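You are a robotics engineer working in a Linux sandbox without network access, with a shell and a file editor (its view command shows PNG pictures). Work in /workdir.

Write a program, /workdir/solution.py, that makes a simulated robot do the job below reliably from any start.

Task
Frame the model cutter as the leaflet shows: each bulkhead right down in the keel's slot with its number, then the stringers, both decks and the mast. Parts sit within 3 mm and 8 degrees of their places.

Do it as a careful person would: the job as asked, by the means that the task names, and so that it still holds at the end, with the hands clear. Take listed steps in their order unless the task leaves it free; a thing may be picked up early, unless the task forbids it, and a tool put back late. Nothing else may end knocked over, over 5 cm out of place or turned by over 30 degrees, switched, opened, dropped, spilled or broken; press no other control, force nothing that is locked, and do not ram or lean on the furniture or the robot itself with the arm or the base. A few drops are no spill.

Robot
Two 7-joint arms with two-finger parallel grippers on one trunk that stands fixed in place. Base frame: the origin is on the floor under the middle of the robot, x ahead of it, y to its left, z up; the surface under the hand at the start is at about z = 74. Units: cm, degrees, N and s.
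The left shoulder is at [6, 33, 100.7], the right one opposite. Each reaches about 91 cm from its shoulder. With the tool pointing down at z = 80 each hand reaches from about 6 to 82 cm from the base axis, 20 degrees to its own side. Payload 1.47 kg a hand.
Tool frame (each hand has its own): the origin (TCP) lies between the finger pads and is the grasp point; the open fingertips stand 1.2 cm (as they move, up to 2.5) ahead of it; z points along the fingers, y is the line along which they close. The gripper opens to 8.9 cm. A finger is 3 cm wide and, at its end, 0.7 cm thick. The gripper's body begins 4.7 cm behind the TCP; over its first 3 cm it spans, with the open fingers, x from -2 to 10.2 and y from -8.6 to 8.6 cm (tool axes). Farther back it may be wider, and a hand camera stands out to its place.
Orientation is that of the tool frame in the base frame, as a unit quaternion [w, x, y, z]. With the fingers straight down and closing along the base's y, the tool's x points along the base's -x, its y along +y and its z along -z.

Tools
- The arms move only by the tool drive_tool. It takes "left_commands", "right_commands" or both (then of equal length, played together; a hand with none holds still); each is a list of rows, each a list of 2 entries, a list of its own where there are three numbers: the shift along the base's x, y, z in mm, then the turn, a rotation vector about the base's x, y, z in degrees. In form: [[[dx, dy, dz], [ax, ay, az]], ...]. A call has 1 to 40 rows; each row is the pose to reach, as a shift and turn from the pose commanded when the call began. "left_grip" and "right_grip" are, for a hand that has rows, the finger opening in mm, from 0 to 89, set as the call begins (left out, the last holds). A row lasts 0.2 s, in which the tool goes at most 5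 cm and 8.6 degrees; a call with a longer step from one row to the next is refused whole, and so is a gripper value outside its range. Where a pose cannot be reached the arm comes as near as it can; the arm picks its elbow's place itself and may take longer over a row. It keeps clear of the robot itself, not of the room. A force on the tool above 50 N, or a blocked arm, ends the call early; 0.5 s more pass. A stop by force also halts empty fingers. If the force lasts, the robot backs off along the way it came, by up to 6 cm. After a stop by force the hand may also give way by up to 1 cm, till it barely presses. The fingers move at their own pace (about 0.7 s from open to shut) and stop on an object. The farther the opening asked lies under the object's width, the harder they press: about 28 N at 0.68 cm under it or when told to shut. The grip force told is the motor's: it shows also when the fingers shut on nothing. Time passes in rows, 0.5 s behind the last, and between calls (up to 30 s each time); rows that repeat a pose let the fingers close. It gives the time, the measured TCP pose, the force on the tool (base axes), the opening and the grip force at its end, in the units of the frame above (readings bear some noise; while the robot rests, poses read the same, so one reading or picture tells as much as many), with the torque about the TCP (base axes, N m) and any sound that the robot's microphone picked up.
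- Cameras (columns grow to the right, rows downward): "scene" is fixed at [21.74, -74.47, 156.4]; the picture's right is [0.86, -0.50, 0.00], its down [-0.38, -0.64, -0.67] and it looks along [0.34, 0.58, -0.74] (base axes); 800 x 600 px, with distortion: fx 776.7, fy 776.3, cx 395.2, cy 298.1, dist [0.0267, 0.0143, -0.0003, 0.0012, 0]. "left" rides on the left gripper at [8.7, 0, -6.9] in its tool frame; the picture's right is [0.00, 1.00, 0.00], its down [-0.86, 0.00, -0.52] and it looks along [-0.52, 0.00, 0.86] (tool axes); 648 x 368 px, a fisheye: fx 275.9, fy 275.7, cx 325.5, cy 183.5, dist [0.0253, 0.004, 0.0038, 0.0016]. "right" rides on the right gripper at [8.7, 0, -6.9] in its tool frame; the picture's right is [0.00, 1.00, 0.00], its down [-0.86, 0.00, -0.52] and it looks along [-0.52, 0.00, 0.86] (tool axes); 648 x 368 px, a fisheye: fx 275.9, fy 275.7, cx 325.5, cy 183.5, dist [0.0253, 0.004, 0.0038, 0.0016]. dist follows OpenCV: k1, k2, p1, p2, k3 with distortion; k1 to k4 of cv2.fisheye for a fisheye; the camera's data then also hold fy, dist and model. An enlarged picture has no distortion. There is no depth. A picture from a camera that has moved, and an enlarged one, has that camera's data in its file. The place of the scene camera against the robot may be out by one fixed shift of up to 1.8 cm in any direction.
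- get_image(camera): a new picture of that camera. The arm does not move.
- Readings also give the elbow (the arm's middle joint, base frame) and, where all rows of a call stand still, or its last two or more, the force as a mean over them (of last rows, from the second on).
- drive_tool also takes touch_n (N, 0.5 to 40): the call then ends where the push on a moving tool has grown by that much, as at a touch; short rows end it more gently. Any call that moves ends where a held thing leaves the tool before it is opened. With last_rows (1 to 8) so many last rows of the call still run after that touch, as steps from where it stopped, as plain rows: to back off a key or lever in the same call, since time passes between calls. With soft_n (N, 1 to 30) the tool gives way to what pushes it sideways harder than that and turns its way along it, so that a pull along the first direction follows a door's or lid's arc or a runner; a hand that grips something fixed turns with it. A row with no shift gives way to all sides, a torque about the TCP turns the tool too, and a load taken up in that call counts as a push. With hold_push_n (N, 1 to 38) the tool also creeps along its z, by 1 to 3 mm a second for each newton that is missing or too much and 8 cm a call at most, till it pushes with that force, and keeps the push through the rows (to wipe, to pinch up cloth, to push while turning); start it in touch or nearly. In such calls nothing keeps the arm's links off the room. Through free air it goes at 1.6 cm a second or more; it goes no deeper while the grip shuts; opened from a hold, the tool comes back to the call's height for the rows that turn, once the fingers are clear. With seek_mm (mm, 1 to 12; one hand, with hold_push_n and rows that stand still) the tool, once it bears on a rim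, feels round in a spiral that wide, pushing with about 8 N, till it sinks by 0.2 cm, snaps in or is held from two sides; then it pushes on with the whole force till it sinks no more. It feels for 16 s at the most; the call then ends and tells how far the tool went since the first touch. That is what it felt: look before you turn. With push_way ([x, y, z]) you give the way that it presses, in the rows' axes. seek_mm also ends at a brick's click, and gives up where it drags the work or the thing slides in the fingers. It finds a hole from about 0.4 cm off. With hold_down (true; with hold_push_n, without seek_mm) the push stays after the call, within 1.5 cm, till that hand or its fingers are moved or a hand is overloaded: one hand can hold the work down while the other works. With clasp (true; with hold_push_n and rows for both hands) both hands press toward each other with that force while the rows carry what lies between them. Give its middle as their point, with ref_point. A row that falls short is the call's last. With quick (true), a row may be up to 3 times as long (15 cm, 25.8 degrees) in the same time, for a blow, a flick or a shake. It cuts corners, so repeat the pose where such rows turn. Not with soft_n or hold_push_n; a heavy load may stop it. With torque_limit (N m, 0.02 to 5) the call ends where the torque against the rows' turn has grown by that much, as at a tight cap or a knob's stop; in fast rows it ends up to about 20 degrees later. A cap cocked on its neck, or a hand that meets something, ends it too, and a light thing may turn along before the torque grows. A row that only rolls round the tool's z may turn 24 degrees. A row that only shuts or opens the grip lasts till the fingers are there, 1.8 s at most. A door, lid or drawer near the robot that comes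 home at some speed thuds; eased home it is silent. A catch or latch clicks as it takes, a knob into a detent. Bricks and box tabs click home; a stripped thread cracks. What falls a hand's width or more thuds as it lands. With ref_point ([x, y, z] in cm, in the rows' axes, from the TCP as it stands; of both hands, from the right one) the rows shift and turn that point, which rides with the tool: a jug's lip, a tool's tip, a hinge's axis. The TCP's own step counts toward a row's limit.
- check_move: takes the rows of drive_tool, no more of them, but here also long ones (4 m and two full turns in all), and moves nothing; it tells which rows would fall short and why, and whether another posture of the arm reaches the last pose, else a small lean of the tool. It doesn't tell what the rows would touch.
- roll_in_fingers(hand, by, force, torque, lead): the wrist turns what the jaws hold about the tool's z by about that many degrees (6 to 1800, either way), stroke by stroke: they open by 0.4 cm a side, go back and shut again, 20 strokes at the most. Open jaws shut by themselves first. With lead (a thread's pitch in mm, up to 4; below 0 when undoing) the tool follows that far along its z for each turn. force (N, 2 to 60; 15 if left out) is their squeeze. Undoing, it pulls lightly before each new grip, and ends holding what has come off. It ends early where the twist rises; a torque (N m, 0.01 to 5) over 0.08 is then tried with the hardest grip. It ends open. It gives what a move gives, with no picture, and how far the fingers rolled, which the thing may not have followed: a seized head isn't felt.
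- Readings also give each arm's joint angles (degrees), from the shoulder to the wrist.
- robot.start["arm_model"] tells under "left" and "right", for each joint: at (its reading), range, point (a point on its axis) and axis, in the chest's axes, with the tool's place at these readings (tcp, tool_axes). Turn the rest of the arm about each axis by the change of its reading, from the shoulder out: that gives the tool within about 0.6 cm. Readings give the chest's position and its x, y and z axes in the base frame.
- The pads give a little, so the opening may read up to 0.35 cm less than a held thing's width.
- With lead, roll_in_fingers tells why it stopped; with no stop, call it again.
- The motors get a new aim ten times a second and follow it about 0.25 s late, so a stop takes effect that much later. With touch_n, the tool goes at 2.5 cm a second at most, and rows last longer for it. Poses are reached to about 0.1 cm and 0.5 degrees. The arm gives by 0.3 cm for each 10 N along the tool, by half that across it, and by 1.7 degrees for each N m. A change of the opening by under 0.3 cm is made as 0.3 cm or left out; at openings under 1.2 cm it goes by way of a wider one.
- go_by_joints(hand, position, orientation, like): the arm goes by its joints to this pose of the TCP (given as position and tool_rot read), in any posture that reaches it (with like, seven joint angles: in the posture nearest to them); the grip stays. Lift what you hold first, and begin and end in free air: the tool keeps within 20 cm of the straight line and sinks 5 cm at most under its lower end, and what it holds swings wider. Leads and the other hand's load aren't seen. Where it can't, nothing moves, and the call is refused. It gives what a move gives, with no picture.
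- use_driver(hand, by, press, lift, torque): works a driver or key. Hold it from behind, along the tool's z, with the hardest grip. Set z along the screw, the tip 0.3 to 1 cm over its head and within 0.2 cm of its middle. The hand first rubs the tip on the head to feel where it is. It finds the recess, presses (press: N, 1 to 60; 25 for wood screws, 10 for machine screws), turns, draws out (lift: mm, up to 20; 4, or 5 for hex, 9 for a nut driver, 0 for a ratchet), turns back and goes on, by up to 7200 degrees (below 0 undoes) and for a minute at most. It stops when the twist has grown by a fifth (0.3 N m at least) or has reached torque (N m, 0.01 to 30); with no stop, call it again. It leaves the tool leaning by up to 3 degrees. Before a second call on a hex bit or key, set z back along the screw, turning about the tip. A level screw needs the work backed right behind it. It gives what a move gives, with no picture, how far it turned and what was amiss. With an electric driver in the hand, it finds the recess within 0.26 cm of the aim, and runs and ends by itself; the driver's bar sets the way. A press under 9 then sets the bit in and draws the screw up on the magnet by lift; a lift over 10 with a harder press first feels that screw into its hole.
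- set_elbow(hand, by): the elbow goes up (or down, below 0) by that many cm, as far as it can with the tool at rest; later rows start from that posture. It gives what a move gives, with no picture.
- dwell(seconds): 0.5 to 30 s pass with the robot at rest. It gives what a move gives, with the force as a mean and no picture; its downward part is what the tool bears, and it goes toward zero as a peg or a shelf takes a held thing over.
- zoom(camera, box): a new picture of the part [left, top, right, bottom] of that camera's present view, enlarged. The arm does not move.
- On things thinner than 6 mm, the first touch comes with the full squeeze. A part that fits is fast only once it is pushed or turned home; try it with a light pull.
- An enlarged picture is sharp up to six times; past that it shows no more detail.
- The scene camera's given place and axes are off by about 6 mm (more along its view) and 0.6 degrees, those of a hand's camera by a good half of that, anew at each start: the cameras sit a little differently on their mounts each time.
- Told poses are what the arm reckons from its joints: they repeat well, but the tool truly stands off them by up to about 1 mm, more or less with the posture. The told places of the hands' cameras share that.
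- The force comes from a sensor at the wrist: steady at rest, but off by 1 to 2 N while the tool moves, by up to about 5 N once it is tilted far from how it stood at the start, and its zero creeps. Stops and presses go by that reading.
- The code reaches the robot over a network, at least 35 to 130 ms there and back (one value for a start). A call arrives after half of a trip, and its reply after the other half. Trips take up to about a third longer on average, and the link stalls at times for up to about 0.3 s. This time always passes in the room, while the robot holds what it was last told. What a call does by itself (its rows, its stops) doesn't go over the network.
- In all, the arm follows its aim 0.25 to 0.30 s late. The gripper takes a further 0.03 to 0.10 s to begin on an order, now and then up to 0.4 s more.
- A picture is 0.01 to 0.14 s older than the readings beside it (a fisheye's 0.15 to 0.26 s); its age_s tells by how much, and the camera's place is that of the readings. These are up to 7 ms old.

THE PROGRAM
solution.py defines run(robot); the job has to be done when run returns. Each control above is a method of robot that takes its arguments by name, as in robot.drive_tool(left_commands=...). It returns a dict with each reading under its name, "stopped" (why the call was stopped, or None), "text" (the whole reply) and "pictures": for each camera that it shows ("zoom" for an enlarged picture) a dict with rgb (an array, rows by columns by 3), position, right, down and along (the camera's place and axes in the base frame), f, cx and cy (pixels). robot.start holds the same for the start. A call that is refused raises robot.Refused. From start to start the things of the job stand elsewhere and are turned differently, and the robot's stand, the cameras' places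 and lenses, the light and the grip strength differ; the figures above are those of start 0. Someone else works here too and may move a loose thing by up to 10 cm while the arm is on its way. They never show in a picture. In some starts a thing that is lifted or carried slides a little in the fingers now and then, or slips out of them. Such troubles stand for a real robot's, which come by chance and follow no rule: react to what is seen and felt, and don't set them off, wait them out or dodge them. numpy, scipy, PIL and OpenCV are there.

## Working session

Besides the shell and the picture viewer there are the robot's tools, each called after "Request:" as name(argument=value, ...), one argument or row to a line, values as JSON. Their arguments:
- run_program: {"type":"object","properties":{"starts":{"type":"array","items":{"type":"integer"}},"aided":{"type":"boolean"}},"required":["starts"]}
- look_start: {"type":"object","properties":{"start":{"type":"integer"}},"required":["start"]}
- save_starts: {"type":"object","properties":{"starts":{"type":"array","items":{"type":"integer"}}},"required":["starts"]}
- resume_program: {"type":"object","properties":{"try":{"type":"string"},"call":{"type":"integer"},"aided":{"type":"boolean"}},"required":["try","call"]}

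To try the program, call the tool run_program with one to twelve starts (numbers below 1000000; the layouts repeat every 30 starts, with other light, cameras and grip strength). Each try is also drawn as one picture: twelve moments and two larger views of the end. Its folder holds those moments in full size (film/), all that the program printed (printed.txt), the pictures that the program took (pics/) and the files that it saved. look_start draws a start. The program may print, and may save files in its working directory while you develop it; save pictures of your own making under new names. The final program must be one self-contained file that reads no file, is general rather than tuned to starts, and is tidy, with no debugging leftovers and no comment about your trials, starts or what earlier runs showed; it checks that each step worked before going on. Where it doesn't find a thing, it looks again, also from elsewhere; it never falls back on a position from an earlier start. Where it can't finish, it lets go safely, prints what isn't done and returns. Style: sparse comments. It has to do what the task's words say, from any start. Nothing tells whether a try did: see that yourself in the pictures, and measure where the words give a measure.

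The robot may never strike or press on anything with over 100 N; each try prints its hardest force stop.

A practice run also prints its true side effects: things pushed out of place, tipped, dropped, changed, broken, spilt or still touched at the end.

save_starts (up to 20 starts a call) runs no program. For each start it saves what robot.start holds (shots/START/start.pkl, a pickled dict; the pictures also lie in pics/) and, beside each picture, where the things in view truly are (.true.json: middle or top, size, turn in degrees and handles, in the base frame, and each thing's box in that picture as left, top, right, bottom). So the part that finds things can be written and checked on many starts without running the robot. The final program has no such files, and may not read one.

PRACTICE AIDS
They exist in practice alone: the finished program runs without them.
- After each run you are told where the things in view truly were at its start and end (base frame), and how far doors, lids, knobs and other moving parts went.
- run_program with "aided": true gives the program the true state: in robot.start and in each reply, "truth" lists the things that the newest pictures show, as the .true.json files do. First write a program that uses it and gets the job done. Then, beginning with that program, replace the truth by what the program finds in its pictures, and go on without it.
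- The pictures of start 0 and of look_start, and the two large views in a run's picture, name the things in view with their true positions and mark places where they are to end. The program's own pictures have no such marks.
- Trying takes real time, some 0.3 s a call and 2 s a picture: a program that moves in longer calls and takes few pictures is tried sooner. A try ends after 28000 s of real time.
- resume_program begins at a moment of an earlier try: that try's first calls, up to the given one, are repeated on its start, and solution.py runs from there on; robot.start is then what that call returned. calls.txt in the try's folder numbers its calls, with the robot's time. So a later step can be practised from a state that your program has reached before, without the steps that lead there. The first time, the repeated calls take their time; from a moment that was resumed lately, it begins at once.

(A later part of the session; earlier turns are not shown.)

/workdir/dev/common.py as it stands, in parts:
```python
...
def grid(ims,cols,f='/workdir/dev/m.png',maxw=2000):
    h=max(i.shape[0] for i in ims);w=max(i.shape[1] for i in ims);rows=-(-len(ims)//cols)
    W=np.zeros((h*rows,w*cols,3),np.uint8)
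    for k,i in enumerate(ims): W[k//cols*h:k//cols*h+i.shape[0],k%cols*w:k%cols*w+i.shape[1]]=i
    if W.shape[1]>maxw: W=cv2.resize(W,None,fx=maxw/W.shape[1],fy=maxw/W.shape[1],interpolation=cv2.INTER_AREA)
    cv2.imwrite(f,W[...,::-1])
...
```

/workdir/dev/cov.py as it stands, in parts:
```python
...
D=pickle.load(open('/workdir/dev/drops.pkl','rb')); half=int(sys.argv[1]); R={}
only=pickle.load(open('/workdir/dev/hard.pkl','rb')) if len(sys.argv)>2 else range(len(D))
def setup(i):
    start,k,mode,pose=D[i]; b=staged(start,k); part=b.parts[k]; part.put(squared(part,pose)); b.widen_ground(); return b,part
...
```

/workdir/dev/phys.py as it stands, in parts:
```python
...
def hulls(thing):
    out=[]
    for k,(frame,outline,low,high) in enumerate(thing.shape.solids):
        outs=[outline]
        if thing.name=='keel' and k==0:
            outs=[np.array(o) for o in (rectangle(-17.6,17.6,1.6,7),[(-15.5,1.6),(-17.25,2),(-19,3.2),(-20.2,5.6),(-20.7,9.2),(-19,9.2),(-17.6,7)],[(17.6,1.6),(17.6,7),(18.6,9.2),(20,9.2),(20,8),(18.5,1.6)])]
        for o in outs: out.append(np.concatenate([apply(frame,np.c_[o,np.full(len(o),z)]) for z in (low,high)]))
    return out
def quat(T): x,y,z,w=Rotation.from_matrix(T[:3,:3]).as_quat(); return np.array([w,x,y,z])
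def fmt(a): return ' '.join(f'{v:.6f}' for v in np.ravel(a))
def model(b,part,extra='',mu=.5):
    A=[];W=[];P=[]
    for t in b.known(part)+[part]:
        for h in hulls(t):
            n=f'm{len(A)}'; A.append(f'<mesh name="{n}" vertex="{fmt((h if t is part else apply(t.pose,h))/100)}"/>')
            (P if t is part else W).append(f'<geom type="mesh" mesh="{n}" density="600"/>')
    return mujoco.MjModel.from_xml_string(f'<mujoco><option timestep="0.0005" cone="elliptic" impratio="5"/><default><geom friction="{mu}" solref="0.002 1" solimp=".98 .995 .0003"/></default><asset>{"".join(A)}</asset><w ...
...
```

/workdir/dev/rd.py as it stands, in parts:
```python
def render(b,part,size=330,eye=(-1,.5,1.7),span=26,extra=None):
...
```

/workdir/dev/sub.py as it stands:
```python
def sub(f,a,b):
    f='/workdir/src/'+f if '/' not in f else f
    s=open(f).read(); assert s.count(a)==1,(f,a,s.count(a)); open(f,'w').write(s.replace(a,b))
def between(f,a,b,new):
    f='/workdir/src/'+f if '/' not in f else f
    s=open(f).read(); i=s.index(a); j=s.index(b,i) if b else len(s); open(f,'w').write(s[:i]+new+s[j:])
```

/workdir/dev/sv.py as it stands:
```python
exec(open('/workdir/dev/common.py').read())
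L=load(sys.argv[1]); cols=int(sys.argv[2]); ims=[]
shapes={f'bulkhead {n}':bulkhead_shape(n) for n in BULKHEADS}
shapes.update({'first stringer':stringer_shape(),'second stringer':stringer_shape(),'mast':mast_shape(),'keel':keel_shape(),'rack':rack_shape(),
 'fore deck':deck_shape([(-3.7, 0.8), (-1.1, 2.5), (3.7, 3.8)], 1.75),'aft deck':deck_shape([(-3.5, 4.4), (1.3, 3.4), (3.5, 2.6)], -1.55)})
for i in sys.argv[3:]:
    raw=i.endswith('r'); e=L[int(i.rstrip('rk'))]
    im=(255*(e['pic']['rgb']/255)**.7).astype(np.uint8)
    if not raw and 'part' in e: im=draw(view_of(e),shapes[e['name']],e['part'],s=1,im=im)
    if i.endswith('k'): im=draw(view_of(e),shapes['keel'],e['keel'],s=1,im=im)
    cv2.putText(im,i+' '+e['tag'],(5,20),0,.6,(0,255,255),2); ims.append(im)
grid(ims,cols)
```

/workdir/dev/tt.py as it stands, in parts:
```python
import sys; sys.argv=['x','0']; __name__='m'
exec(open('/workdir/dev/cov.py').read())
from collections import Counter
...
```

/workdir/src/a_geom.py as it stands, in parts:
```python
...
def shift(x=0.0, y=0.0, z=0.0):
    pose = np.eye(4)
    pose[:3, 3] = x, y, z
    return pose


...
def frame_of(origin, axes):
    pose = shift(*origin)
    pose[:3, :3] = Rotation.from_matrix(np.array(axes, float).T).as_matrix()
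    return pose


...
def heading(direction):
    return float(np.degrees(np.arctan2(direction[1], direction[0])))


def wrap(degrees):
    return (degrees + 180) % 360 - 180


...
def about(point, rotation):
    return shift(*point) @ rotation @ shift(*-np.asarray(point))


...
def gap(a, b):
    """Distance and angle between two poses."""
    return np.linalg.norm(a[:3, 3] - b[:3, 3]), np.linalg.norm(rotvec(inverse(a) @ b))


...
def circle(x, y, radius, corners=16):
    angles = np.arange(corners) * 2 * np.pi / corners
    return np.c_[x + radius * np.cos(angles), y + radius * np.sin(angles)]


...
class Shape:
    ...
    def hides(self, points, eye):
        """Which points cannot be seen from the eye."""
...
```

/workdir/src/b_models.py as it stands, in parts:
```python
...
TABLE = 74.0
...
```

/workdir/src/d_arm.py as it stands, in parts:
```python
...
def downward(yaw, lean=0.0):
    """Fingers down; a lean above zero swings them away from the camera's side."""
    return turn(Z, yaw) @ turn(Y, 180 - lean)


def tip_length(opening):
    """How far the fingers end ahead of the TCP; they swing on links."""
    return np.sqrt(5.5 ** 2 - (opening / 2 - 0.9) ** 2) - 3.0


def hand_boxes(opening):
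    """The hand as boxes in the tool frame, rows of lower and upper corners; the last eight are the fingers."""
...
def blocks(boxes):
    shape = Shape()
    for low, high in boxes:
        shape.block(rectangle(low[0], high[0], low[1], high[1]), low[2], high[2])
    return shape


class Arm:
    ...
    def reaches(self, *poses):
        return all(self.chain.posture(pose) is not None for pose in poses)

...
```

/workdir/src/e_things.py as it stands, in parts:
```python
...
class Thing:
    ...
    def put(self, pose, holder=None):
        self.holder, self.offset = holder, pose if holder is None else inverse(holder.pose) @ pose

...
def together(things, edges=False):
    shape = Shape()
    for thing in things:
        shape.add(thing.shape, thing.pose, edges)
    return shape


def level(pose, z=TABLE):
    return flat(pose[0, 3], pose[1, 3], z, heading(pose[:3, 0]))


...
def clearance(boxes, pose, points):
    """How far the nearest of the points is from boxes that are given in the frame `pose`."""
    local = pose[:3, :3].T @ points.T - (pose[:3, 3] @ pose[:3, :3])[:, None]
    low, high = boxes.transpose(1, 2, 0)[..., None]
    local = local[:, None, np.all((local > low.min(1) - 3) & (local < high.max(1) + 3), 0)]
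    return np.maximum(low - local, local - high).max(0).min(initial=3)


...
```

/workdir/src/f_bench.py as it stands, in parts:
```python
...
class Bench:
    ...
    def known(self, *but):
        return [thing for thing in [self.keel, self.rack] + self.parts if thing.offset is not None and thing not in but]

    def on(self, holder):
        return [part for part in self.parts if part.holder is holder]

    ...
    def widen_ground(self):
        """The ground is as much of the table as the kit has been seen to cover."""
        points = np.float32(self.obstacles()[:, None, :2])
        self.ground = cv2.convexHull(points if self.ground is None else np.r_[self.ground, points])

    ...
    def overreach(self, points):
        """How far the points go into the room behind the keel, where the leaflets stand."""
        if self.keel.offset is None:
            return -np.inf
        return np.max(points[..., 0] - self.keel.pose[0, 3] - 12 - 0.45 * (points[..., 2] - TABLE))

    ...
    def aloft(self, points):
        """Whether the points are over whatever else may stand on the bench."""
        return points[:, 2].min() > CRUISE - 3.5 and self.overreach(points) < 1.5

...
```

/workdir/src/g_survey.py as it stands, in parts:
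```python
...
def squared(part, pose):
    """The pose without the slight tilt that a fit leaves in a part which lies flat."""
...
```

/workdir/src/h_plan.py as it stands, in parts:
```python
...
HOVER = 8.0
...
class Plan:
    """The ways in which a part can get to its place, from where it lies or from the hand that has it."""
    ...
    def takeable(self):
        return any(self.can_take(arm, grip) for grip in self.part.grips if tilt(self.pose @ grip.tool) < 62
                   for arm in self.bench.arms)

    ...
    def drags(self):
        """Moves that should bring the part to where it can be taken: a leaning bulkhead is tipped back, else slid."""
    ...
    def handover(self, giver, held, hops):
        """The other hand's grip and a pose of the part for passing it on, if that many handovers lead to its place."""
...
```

View /workdir/dev/m.png

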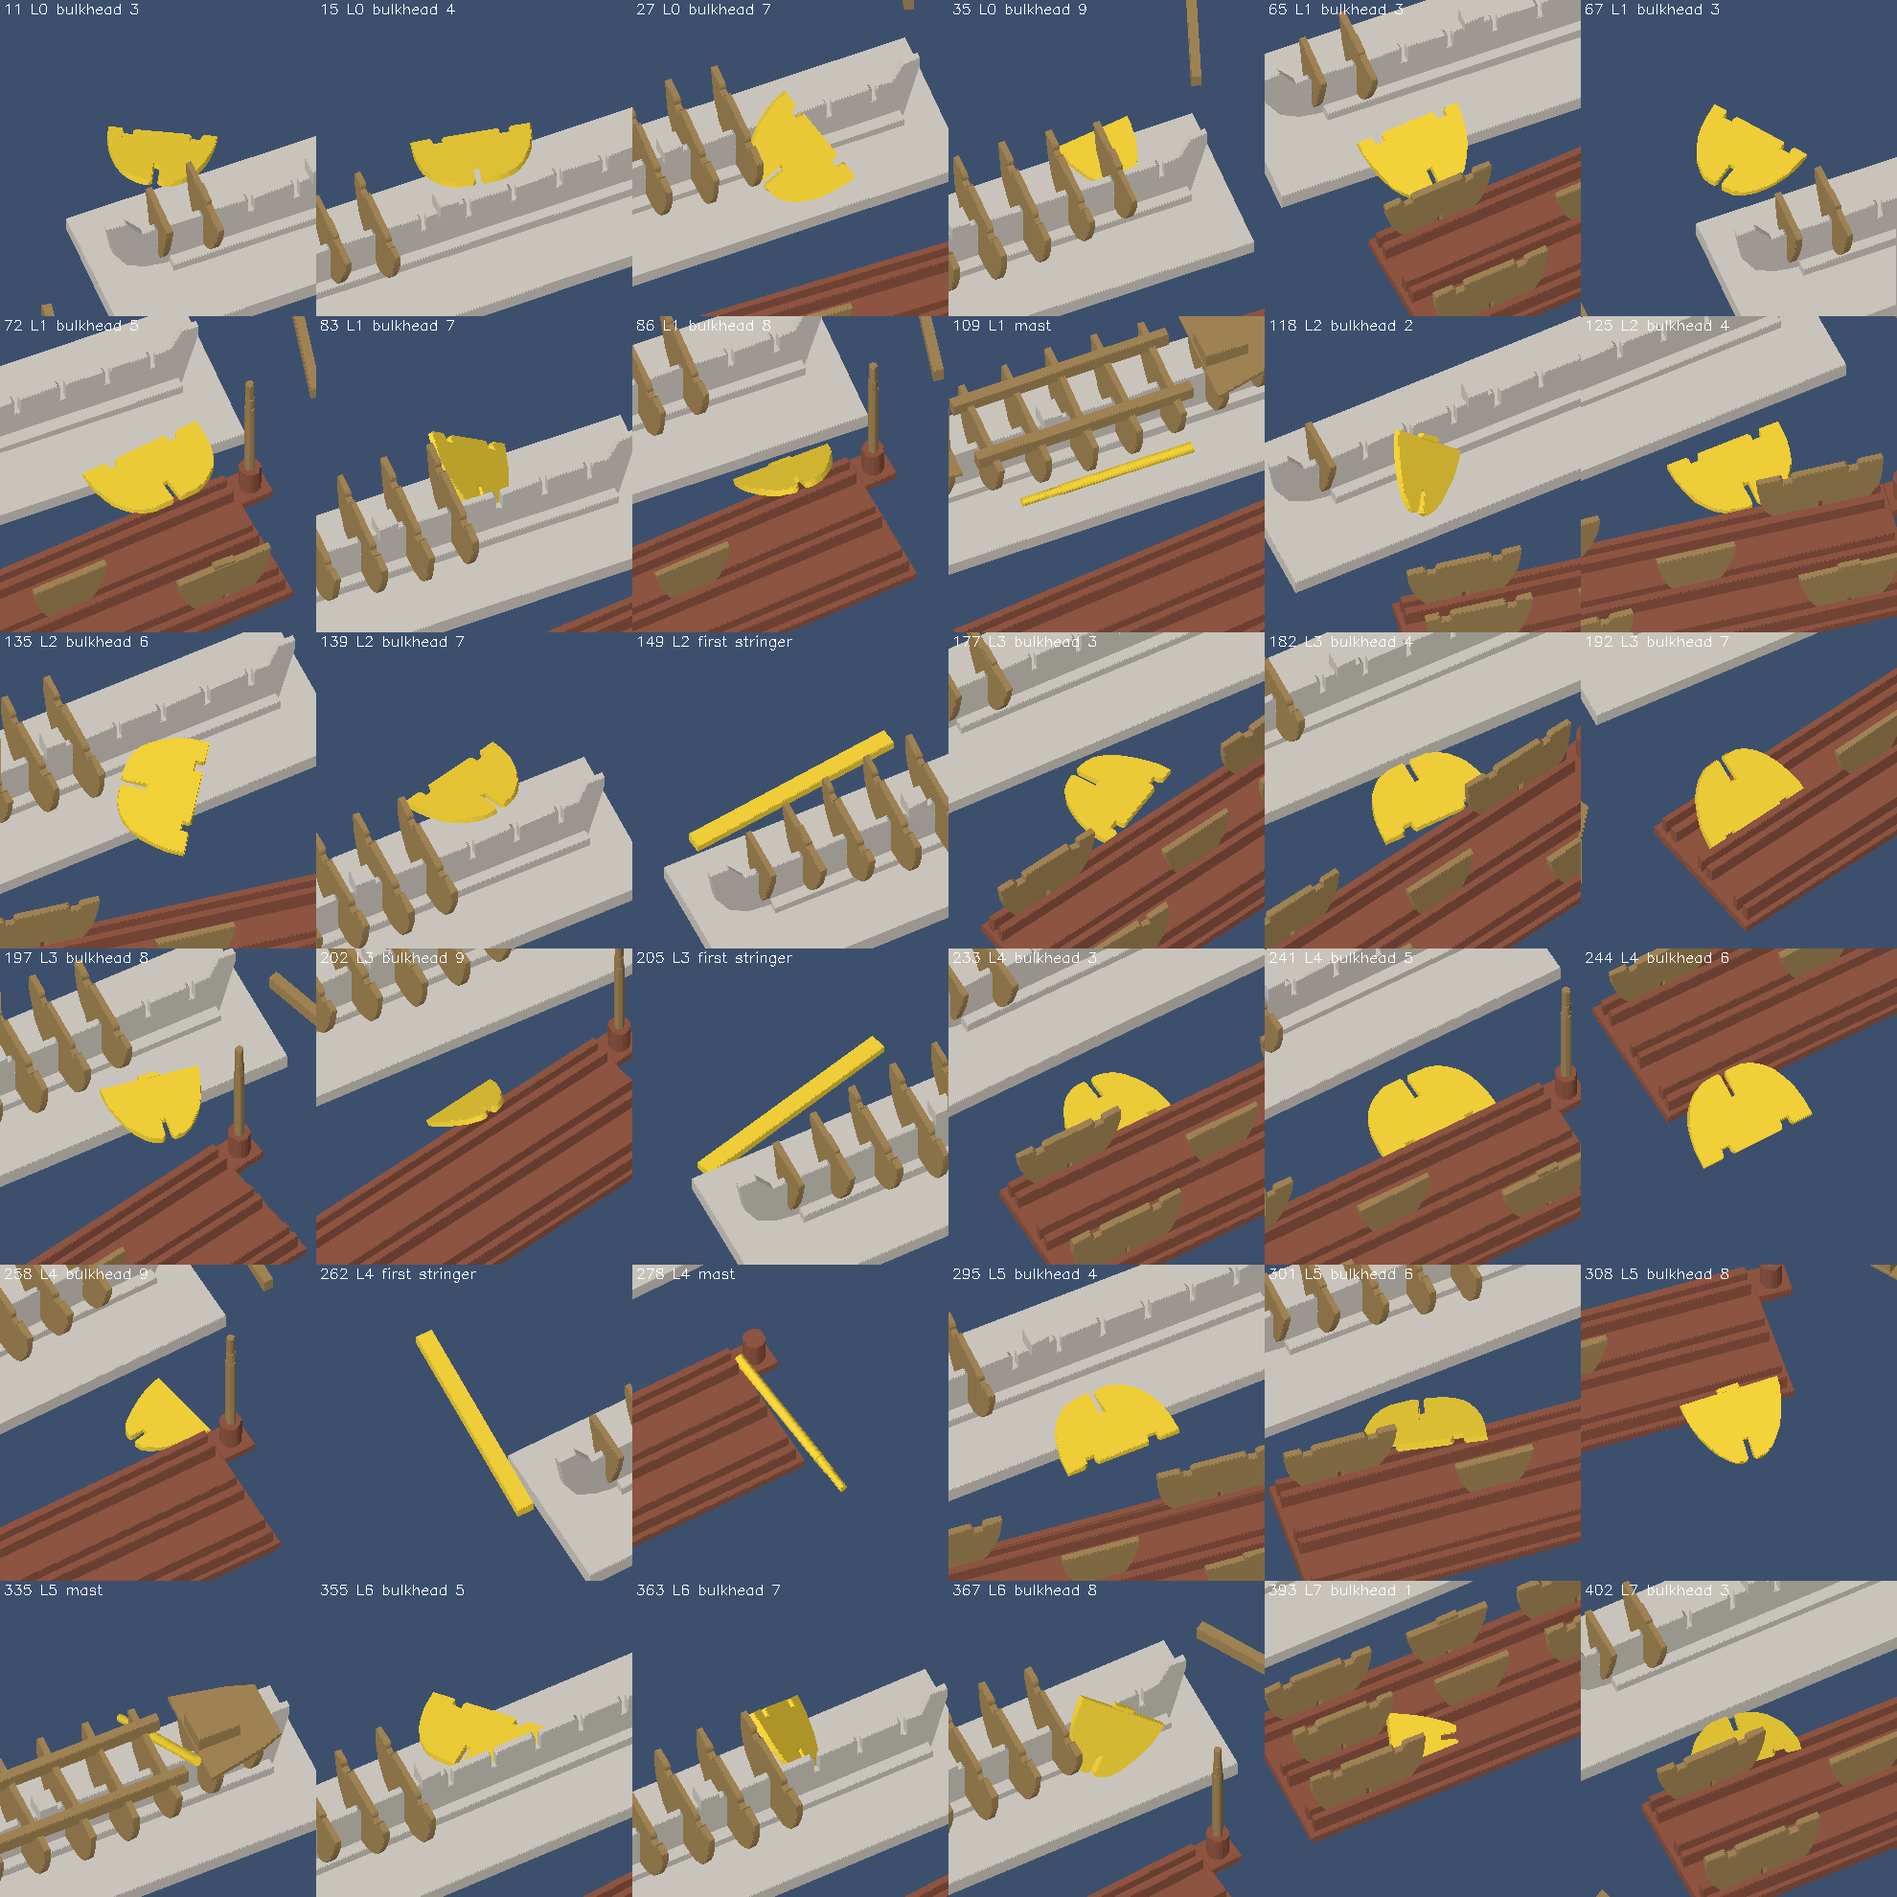

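```bash
cd /workdir; python dev/mkres.py '027_start37:74:
part=b.bulkheads[7]
for move in (-6*b.rack.pose[:3,0], -6*b.rack.pose[:3,0]):
    way=Plan(b,part).presser(move); before=part.pose
    if way: b.drag(*way,move); b.search(part); print(move,show(before),show(part.pose))
    else: print("no presser")
'
```

```text
027_start37 ['315', '711.1', 's', 'drive_tool'] 711.1
```

```bash
cd /workdir; sed -n 305,320p runs/027_start37/calls.txt
```

```text
305 673.3 s go_by_joints
306 674.5 s drive_tool
307 674.5 s zoom
308 699.1 s go_by_joints
309 700.3 s drive_tool
310 700.4 s zoom
311 703.5 s go_by_joints
312 704.7 s drive_tool
313 704.7 s zoom
314 709.9 s go_by_joints
315 711.1 s drive_tool
316 711.2 s zoom
317 736.8 s go_by_joints
318 738.0 s drive_tool
319 738.0 s zoom
320 741.1 s go_by_joints
```

Request:
resume_program(
  try="027_start37",
  call=316,
)

```text
start 37: the program ran to its end; ended at 815 s after 36 calls; force stops 0; side effects: none; picture: runs/029_start37/film.png
truly, at the start (base frame, cm): cutter keel middle [57.8, -21.6, 78.6], turned -90.0 degrees; number one bulkhead middle [34.8, -20.8, 77.6], turned -91.0 degrees; number two bulkhead middle [44.4, -21.0, 78.1], turned -91.0 degrees; number three bulkhead middle [39.9, -9.1, 78.0], turned -91.0 degrees; number four bulkhead middle [39.4, -32.7, 78.0], turned -91.0 degrees; number five bulkhead middle [44.2, -32.8, 78.0], turned -91.0 degrees; number six bulkhead middle [35.1, -9.0, 78.0], turned -91.0 degrees; number seven bulkhead middle [44.7, -9.2, 77.9], turned -91.0 degrees; number eight bulkhead middle [34.6, -32.6, 78.1], turned -91.0 degrees; number nine bulkhead middle [39.6, -20.9, 77.5], turned -91.0 degrees; stringer middle [53.2, 11.3, 74.7], turned 169.0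 degrees; stringer middle [63.9, -47.1, 74.7], turned 9.0 degrees; pointed fore deck middle [35.3, 4.6, 74.9], turned 28.0 degrees; blunt aft deck middle [37.6, -52.3, 74.9], turned -82.0 degrees; wooden mast middle [44.0, -40.0, 82.3], turned 89.0 degrees; mast middle [44.4, 19.8, 80.5], turned -90.0 degrees
truly, at the end (base frame, cm): cutter keel middle [57.9, -21.7, 78.6], turned -90.0 degrees; number one bulkhead middle [58.0, -5.7, 80.4], turned 180.0 degrees; number two bulkhead middle [58.0, -9.7, 80.4], turned 180.0 degrees; number three bulkhead middle [57.9, -13.7, 80.0], turned 180.0 degrees; number four bulkhead middle [57.9, -17.7, 80.0], turned -1.0 degrees; number five bulkhead middle [57.9, -21.6, 80.0], turned -1.0 degrees; number six bulkhead middle [57.8, -25.6, 80.0], turned 0.0 degrees; number seven bulkhead middle [57.8, -29.7, 80.0], turned 0.0 degrees; number eight bulkhead middle [47.3, -30.3, 75.7], turned -175.0 degrees; number nine bulkhead middle [57.8, -37.6, 80.4], turned 0.0 degrees; stringer middle [53.2, 11.3, 74.7], turned 169.0 degrees; stringer middle [63.9, -47.1, 74.7], turned 9.0 degrees; pointed fore deck middle [35.3, 4.6, 74.9], turned 28.0 degrees; blunt aft deck middle [37.6, -52.3, 74.9], turned -82.0 degrees; wooden mast middle [44.0, -38.5, 82.3], turned 89.0 degrees; bulkhead rack middle [39.5, -20.9, 75.7], turned -91.0 degrees
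[ 0.13  6.   -0.  ] [  46.4   -30.16   76.06   12.49  -92.23 -105.33] [  46.95  -28.89   75.86   -2.99 -102.97 -110.36]
[ 0.13  6.   -0.  ] [  46.95  -28.89   75.86   -2.99 -102.97 -110.36] [ 47.13 -27.72  75.78 -87.73  13.5   20.71]
6 pics 35 s cpu
```

```bash
cd /workdir; cat runs/029_start37/notes.txt | cut -c1-150; python dev/sv.py 029_start37 3 0 1 2 3 4 5; cat runs/029_start37/calls.txt | tail -38 | head -14
```

```text
[-1 711] DRAG [44.98 -31.31 79.31 -165.53 70.71 0] [0.13 6 -0]
[-1 734]   touched [0.04 0.01 -0.15 -0.05 -0.11 -0.11] [0.4 0.4 0.3]
[-1 739]   dragged [-4.14 -4.23 0.58 -0 0 -0] [-0.1 -3 5.3]
[2 759]   stand keel 0.98 1889 [0.01 0.02 -0 -0.01 0 -0.01]
[2 759]   stand rack 0.76 2418 [-0.37 0.08 0 -0.03 0 0.38]
[2 759]   identify bulkhead 8 2 0.35 [46.61 -29.32 75.44 7.96 -99.13 -106.44]
[2 759]   identify bulkhead 8 38 0.85 [46.95 -28.89 75.86 -2.99 -102.97 -110.36]
[2 759] DRAG [43.88 -31.39 79.81 -179.99 1.99 0] [0.13 6 -0]
[2 791]   touched [-0 0.01 -0.14 0.34 -0 -0] [0.4 0.6 0.3]
[2 796]   dragged [0.02 -6.01 0.51 0.34 -0 -0.12] [0.3 0.1 0.1]
[5 815]   stand keel 0.98 1871 [-0 0.03 0 0.01 -0 0.06]
[5 815]   stand rack 0.77 2444 [-0.47 -0.11 0.01 0.01 -0.01 -0.01]
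[5 815]   identify bulkhead 8 2 0.45 [47.13 -28.01 75.84 -12.49 -104.32 -115.02]
[5 815]   identify bulkhead 8 38 0.83 [47.13 -27.72 75.78 -87.73 13.5 20.71]
315 711.1 s drive_tool
316 711.2 s zoom
317 721.0 s drive_tool
318 724.9 s go_by_joints
319 728.4 s drive_tool
320 732.3 s drive_tool
321 734.5 s drive_tool
322 739.1 s drive_tool
323 742.5 s drive_tool
324 744.1 s drive_tool
325 745.4 s drive_tool
326 747.3 s go_by_joints
327 748.5 s drive_tool
328 748.5 s zoom
```

View /workdir/dev/m.png

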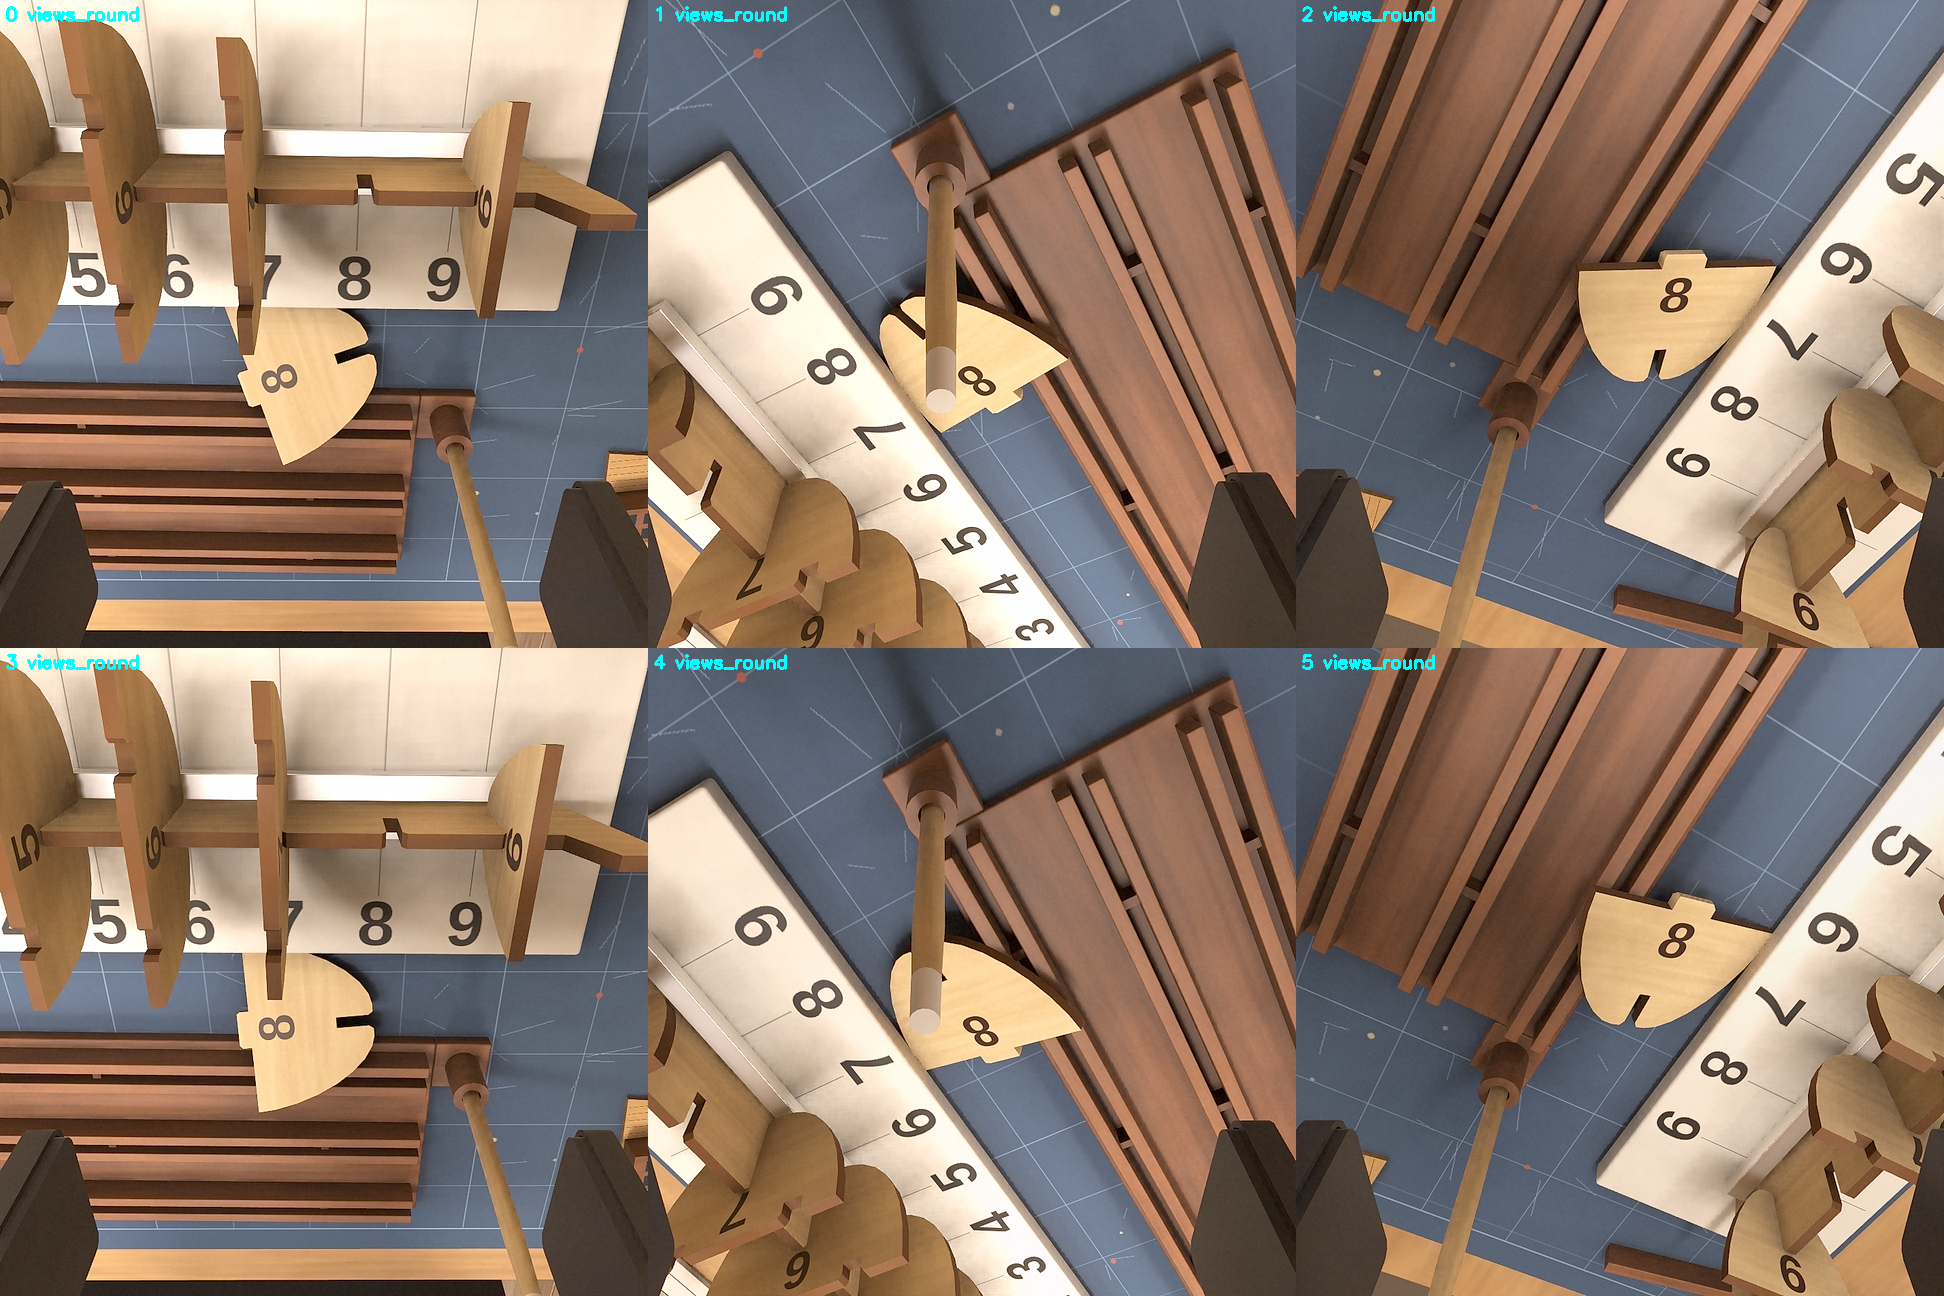

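```bash
cd /workdir; python - <<'E'
exec(open('dev/sub.py').read())
between('h_plan.py','    def drags(self):','    def handover(','')
open('src/h_push.py','w').write('''

# ---------------------------------------------------------------- pushing a fallen part into the open

STRIDE = 0.5
TILTS = {step: np.array([np.eye(3)] + [turn((x, y, 0), step)[:3, :3] for x, y in circle(0, 0, 1, 8)]) for step in (4, 1)}
PUSHERS = [(2, 0), (2, 180), (0, 90), (0, 270), (0, 0), (0, 180)]


class Relief:
    """The height of the table and of the things that stand on it, millimetre by millimetre."""

    def __init__(self, things):
        self.heights = np.full((1200, 1200), TABLE, np.float32)
        solids = [apply(frame, np.r_[np.c_[outline, np.full(len(outline), low)], np.c_[outline, np.full(len(outline), high)]])
                  for frame, outline, low, high in together(things).solids]
        for corners in sorted(solids, key=lambda corners: corners[:, 2].max()):
            cv2.fillConvexPoly(self.heights, cv2.convexHull(self.cells(corners)), corners[:, 2].max())

    @staticmethod
    def cells(points):
        return np.clip(np.int32(10 * (points[..., :2] + (0, 75))), 0, 1199)

    def depth(self, points):
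        cells = self.cells(points)
        return (self.heights[cells[..., 1], cells[..., 0]] - points[..., 2]).max(-1)

    def rested(self, pose, cloud):
        """The pose in which a body with these points comes to lie, tilting about its middle."""
        for tilts in TILTS.values():
            best = None
            while best != 0:
                points = apply(pose, cloud)
                middle = points.mean(0)
                depths = self.depth((points - middle) @ tilts.transpose(0, 2, 1) + middle)
                best = np.argmin(depths + 0.01 * (np.arange(9) > 0))
                pose = shift(z=depths[best]) @ about(middle, frame_of((0, 0, 0), tilts[best].T)) @ pose
        return pose


class Push(Plan):
    """The ways of pushing a part that no hand can take, with the fingertips behind it."""

    def __init__(self, bench, part):
        super().__init__(bench, part)
        standing = [thing for thing in bench.known(part) if thing.holder is None]
        self.relief, self.aloft = Relief(standing), together(bench.known(part, *standing))
        middle = part.cloud.mean(0)
        self.cloud = middle + (part.cloud[::2] - middle) * 0.95

    def track(self, way):
        """The poses that the part goes through when it is pushed this way, as far as it can go."""
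        poses, back = [self.pose], max(self.bench.overreach(apply(self.pose, self.cloud)), 0)
        while len(poses) < 28 / STRIDE:
            pose = shift(*STRIDE * way) @ poses[-1]
            points = apply(pose, self.cloud)
            if (self.relief.depth(points) > 0.55 or self.bench.overreach(points) > back + 0.5
                    or cv2.pointPolygonTest(self.bench.ground, points.mean(0)[:2], True) < -2):
                break
            poses.append(self.relief.rested(pose, self.cloud))
        path = np.concatenate([apply(pose, self.cloud) for pose in poses])
        snags = self.aloft.hides(path, path + 0.001).reshape(len(poses), -1).sum(1)
        return poses[:np.argmax(np.r_[snags, np.inf] > snags[0] + 2)]

    def pusher(self, way, poses):
        """An arm, its opening and the hand's poses before and after taking the part through these poses; or None."""
        cloud = apply(self.pose, self.part.cloud)
        along, across = (cloud - cloud.mean(0)) @ way, (cloud - cloud.mean(0)) @ np.cross(Z, way)
        for aside, (opening, yaw), overlap in itertools.product((0, 1, -1), PUSHERS, (1, 0.35)):
            hand, attitude = hand_boxes(opening), downward(heading(way) + yaw)
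            reach, width = (1.55, opening / 2 + 0.7)[::1 if yaw % 180 == 0 else -1]
            band = np.flatnonzero(np.abs(across - aside) < width)
            if not len(band):
                continue
            rim = band[along[band] < along[band].min() + 0.4]
            rims = np.array([apply(pose, self.part.cloud[rim]) for pose in poses])
            tip = cloud.mean(0) + aside * np.cross(Z, way) + (along[band].min() - reach) * way
            tip[2] = max(rims[:-1, :, 2].max(1).min() - overlap, TABLE + 0.17)
            touch = shift(*tip) @ attitude @ shift(z=-tip_length(opening))
            length = (rims[-1] @ way).min() - (rims[0] @ way).min()
            for back in (0.5, 1.2, 2.5):
                start, end = shift(*-back * way) @ touch, shift(*length * way) @ touch
                if clearance(hand, start, cloud) > 0.2:
                    break
            else:
                continue
            stations = [shift(*step * way) @ touch for step in np.linspace(-back, length, int(length / 1.4) + 3)]
            if all(self.free(hand, pose, 0.12, self.beyond) for pose in stations + [shift(z=3) @ start, shift(z=3) @ end]):
                for arm in self.bench.arms:
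                    if arm.reaches(start, end, shift(z=HOVER) @ start, shift(z=HOVER) @ end):
                        return arm, opening, start, end
        return None

    def best(self):
        """The shortest push after which the part can be taken, or None."""
        bearings = [heading(stand.pose[:3, 0]) + turned for stand in (self.bench.keel, self.bench.rack) for turned in (0, 180)]
        bearings += list(bearings[0] + np.r_[-4, 4, 176, 184, 10:171:16, 190:351:16])
        ends = []
        for way in (apply(turn(Z, bearing), X) for bearing in bearings):
            poses = self.track(way)
            ends += [(count, way, poses[:count]) for count in range(4, len(poses) + 1, 2)]
        for _, way, poses in sorted(ends, key=first_item):
            if all(Plan(self.bench, self.part, squared(self.part, pose)).takeable() for pose in poses[:-4:-2]):
                if pusher := self.pusher(way, poses):
                    self.expected = poses[-1]  # dev
                    return pusher
        return None
''')
E
cat > dev/psim.py <<'E'
# closed-loop pushes in my own physics model
__name__='m'; exec(open('/workdir/dev/cov.py').read())
def push_sim(b,part,opening,start,end,mu=.6):
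    A=[];bodies={}
    def geoms(t,T):
        s=''
        for h in hulls(t):
            n=f'm{len(A)}'; A.append(f'<mesh name="{n}" vertex="{fmt(apply(T,h)/100)}"/>'); s+=f'<geom type="mesh" mesh="{n}" density="600"/>'
        return s
    free=[t for t in b.known() if t.holder is None and t is not b.keel]
    W=geoms(b.keel,b.keel.pose)+''.join(geoms(p,p.pose) for p in b.on(b.keel))
    for t in free:
        W+=f'<body pos="{fmt(t.pose[:3,3]/100)}" quat="{fmt(quat(t.pose))}"><freejoint/>'+geoms(t,np.eye(4))+''.join(geoms(p,p.offset) for p in b.on(t))+'</body>'
    F=''.join(f'<geom type="box" pos="{fmt((l+h)/200)}" size="{fmt((h-l)/200)}" mass=".1" friction=".8"/>' for l,h in hand_boxes(opening)[-8:-2])
    mv=(end-start)[:3,3]; L=np.linalg.norm(mv)
    W+=f'<body pos="{fmt(start[:3,3]/100)}" quat="{fmt(quat(start))}"><joint name="s" type="slide" axis="{fmt(start[:3,:3].T@mv/L)}"/>{F}</body>'
    m=mujoco.MjModel.from_xml_string(f'<mujoco><option timestep="0.001" cone="elliptic" impratio="5" integrator="implicitfast"/><default><geom friction="{mu}" solref="0.003 1" solimp=".98 .995 .0003"/></default><asset>{"".join(A)}</asset><worldbody><geom type="plane" size="3 3 1" pos="0 0 {TABLE/100}"/>{W}</worldbody><actuator><position joint="s" kp="3000" kv="60"/></actuator></mujoco>')
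    d=mujoco.MjData(m); mujoco.mj_step(m,d,100); jam=False
    for s in np.arange(0,L,.025):
        d.ctrl[0]=s/100; mujoco.mj_step(m,d,10)
        if abs(d.qfrc_constraint[-1])>5: jam=True; break
    d.qpos[-1]=d.ctrl[0]=5; d.qvel[-1]=0; mujoco.mj_step(m,d,700); moved=0
    for j,t in enumerate(free):
        q=d.qpos[7*j:7*j+7]; w,x,y,z=q[3:]; P=frame_of(q[:3]*100,Rotation.from_quat([x,y,z,w]).as_matrix().T)
        if t is not part: moved=max(moved,gap(P,t.pose)[0])
        t.put(level(P) if t is b.rack else squared(t,P))
    return jam,moved
def fit_others(b,part):
    for o in b.bulkheads:
        if o.holder is b.rack: o.put(b.keel.pose@o.seats[0],b.keel)
def episode(i,frames=None):
    b,part=setup(i); log=[]; waited=False
    for n in range(7):
        if Plan(b,part).takeable(): return 'OK',log
        t=time.time(); P=Push(b,part); way=P.best()
        if way is None:
            if not waited and any(o.holder is b.rack for o in b.bulkheads): waited=True; fit_others(b,part); log.append('wait'); continue
            o=[o for o in b.known(part) if o in b.parts and o.holder is not b.keel and Plan(b,part,without=o).takeable()]
            if o: return 'OK',log+['unblock '+o[0].name]
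            return 'NONE',log
        if frames is not None: frames.append(render(b,part,span=40,extra=[(blocks(hand_boxes(way[1])[-8:-4]),T,(40,40,40)) for T in way[2:]]))
        t=time.time()-t; jam,moved=push_sim(b,part,*way[1:]); b.widen_ground(); part.attempts+=1
        log.append(f'push {gap(way[2],way[3])[0]:.0f}cm/{way[1]} {t:.0f}s'+' JAM'*jam+(f' moved {moved:.1f}' if moved>.5 else ''))
        if frames is not None: frames.append(render(b,part,span=40))
    return 'LOOP',log
if sys.argv[1] in '01' and len(sys.argv)>2:
    for i in only[::int(sys.argv[2])]:
        if D[i][0]%2==half: print(i,*episode(i),D[i][:3],flush=True)
E
export OMP_NUM_THREADS=1 OPENBLAS_NUM_THREADS=1; (nohup python dev/psim.py 0 3 > dev/o0.txt 2>&1 &); (nohup python dev/psim.py 1 3 > dev/o1.txt 2>&1 &); sleep 400; cat dev/o0.txt dev/o1.txt
```

```text
11 NONE ['wait'] (0, 2, 'hover')
24 OK ['push 15cm/0 14s'] (0, 6, 'lift')
35 NONE ['push 4cm/0 38s'] (0, 8, 'hover')
120 OK ['push 6cm/0 17s'] (2, 2, 'lift')
135 OK ['push 6cm/0 27s'] (2, 5, 'hover')
140 OK ['push 2cm/2 3s', 'push 3cm/0 8s', 'push 3cm/0 6s JAM'] (2, 7, 'lift')
233 OK ['push 14cm/0 5s'] (4, 2, 'way')
243 NONE ['wait'] (4, 4, 'hover')
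258 NONE [] (4, 8, 'way')
265 NONE [] (4, 10, 'way')
362 OK ['push 13cm/0 14s'] (6, 6, 'way')
367 NONE ['wait'] (6, 7, 'hover')
459 OK ['push 5cm/0 15s'] (8, 2, 'hover')
465 OK ['push 15cm/0 53s'] (8, 4, 'way')
476 OK ['push 2cm/2 1s'] (8, 7, 'lift')
66 NONE ['wait'] (1, 2, 'way')
72 NONE ['wait'] (1, 4, 'lift')
85 NONE ['wait'] (1, 7, 'way')
109 NONE [] (1, 13, 'way')
177 OK ['push 20cm/0 8s', 'push 2cm/0 0s moved 1.0'] (3, 2, 'way')
184 NONE ['wait'] (3, 4, 'lift')
```

```bash
cd /workdir; pkill -f dev/psim.py; cat > dev/pd.py <<'E'
import sys; ids=[int(a) for a in sys.argv[1:]]; sys.argv=['x','0']
exec(open('/workdir/dev/psim.py').read()); ims=[]
for i in ids:
    b,part=setup(i); fit_others(b,part); t=time.time(); P=Push(b,part); print('==',i,part.name,f'{time.time()-t:.2f}',P.relief.depth(apply(P.pose,P.cloud)))
    h=heading(b.keel.pose[:3,0]); r=heading(b.rack.pose[:3,0])
    for be in [r,r+180]+list(h+np.r_[0,180,10:171:32,190:351:32]):
        way=apply(turn(Z,be),X); t=time.time(); T=P.track(way); t1=time.time()-t
        if len(T)<4: continue
        tk=''.join('.x'[Plan(b,part,squared(part,p)).takeable()] for p in T[3::2]); t2=time.time()-t-t1
        pu=''.join('.p'[P.pusher(way,T[:k]) is not None] for k in range(4,len(T)+1,2))
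        print(f'{wrap(be-h):5.0f}',len(T),tk,pu,f'{t1:.1f} {t2:.1f} {time.time()-t-t1-t2:.1f}')
    im=render(b,part,size=480,span=56,eye=(-.25,0,1)); cv2.putText(im,f'{i}',(3,14),0,.5,(255,255,255),1); ims.append(im)
grid(ims,4)
E
timeout 550 python dev/pd.py 72 85 184 258 11 66 109 367
```

```text
== 72 bulkhead 5 0.01 -0.03286609807649654
    5 7 .. pp 0.0 1.0 0.7
 -175 56 ........................... ........................... 0.1 7.8 3.8
    0 7 .. pp 0.0 1.0 0.1
 -180 56 ........................... ........................... 0.1 3.2 3.2
   10 10 .... pppp 0.0 1.6 0.7
   42 13 ..... p.... 0.0 1.2 0.4
   74 8 ... ... 0.0 0.8 0.3
  106 8 ... ... 0.0 0.7 0.3
  138 11 .... .... 0.0 0.8 0.3
  170 41 ................... ................... 0.0 4.3 1.9
 -170 56 .......xxx............xxxxx ........................... 0.1 5.8 3.3
 -138 56 ..xx.xxxxxxxxxxxxxxxxxx...x ........................... 0.1 3.4 2.6
 -106 43 ...xxxxxxxxxxxx....x .................... 0.1 2.3 2.2
  -74 10 .x.x .... 0.0 1.2 0.6
  -42 5 . . 0.0 0.5 0.1
  -10 6 .. pp 0.0 1.0 0.4Traceback (most recent call last):
  File "/workdir/dev/pd.py", line 12, in <module>
    im=render(b,part,size=480,span=56,eye=(-.25,0,1)); cv2.putText(im,f'{i}',(3,14),0,.5,(255,255,255),1); ims.append(im)
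       ^^^^^^
NameError: name 'render' is not defined
```

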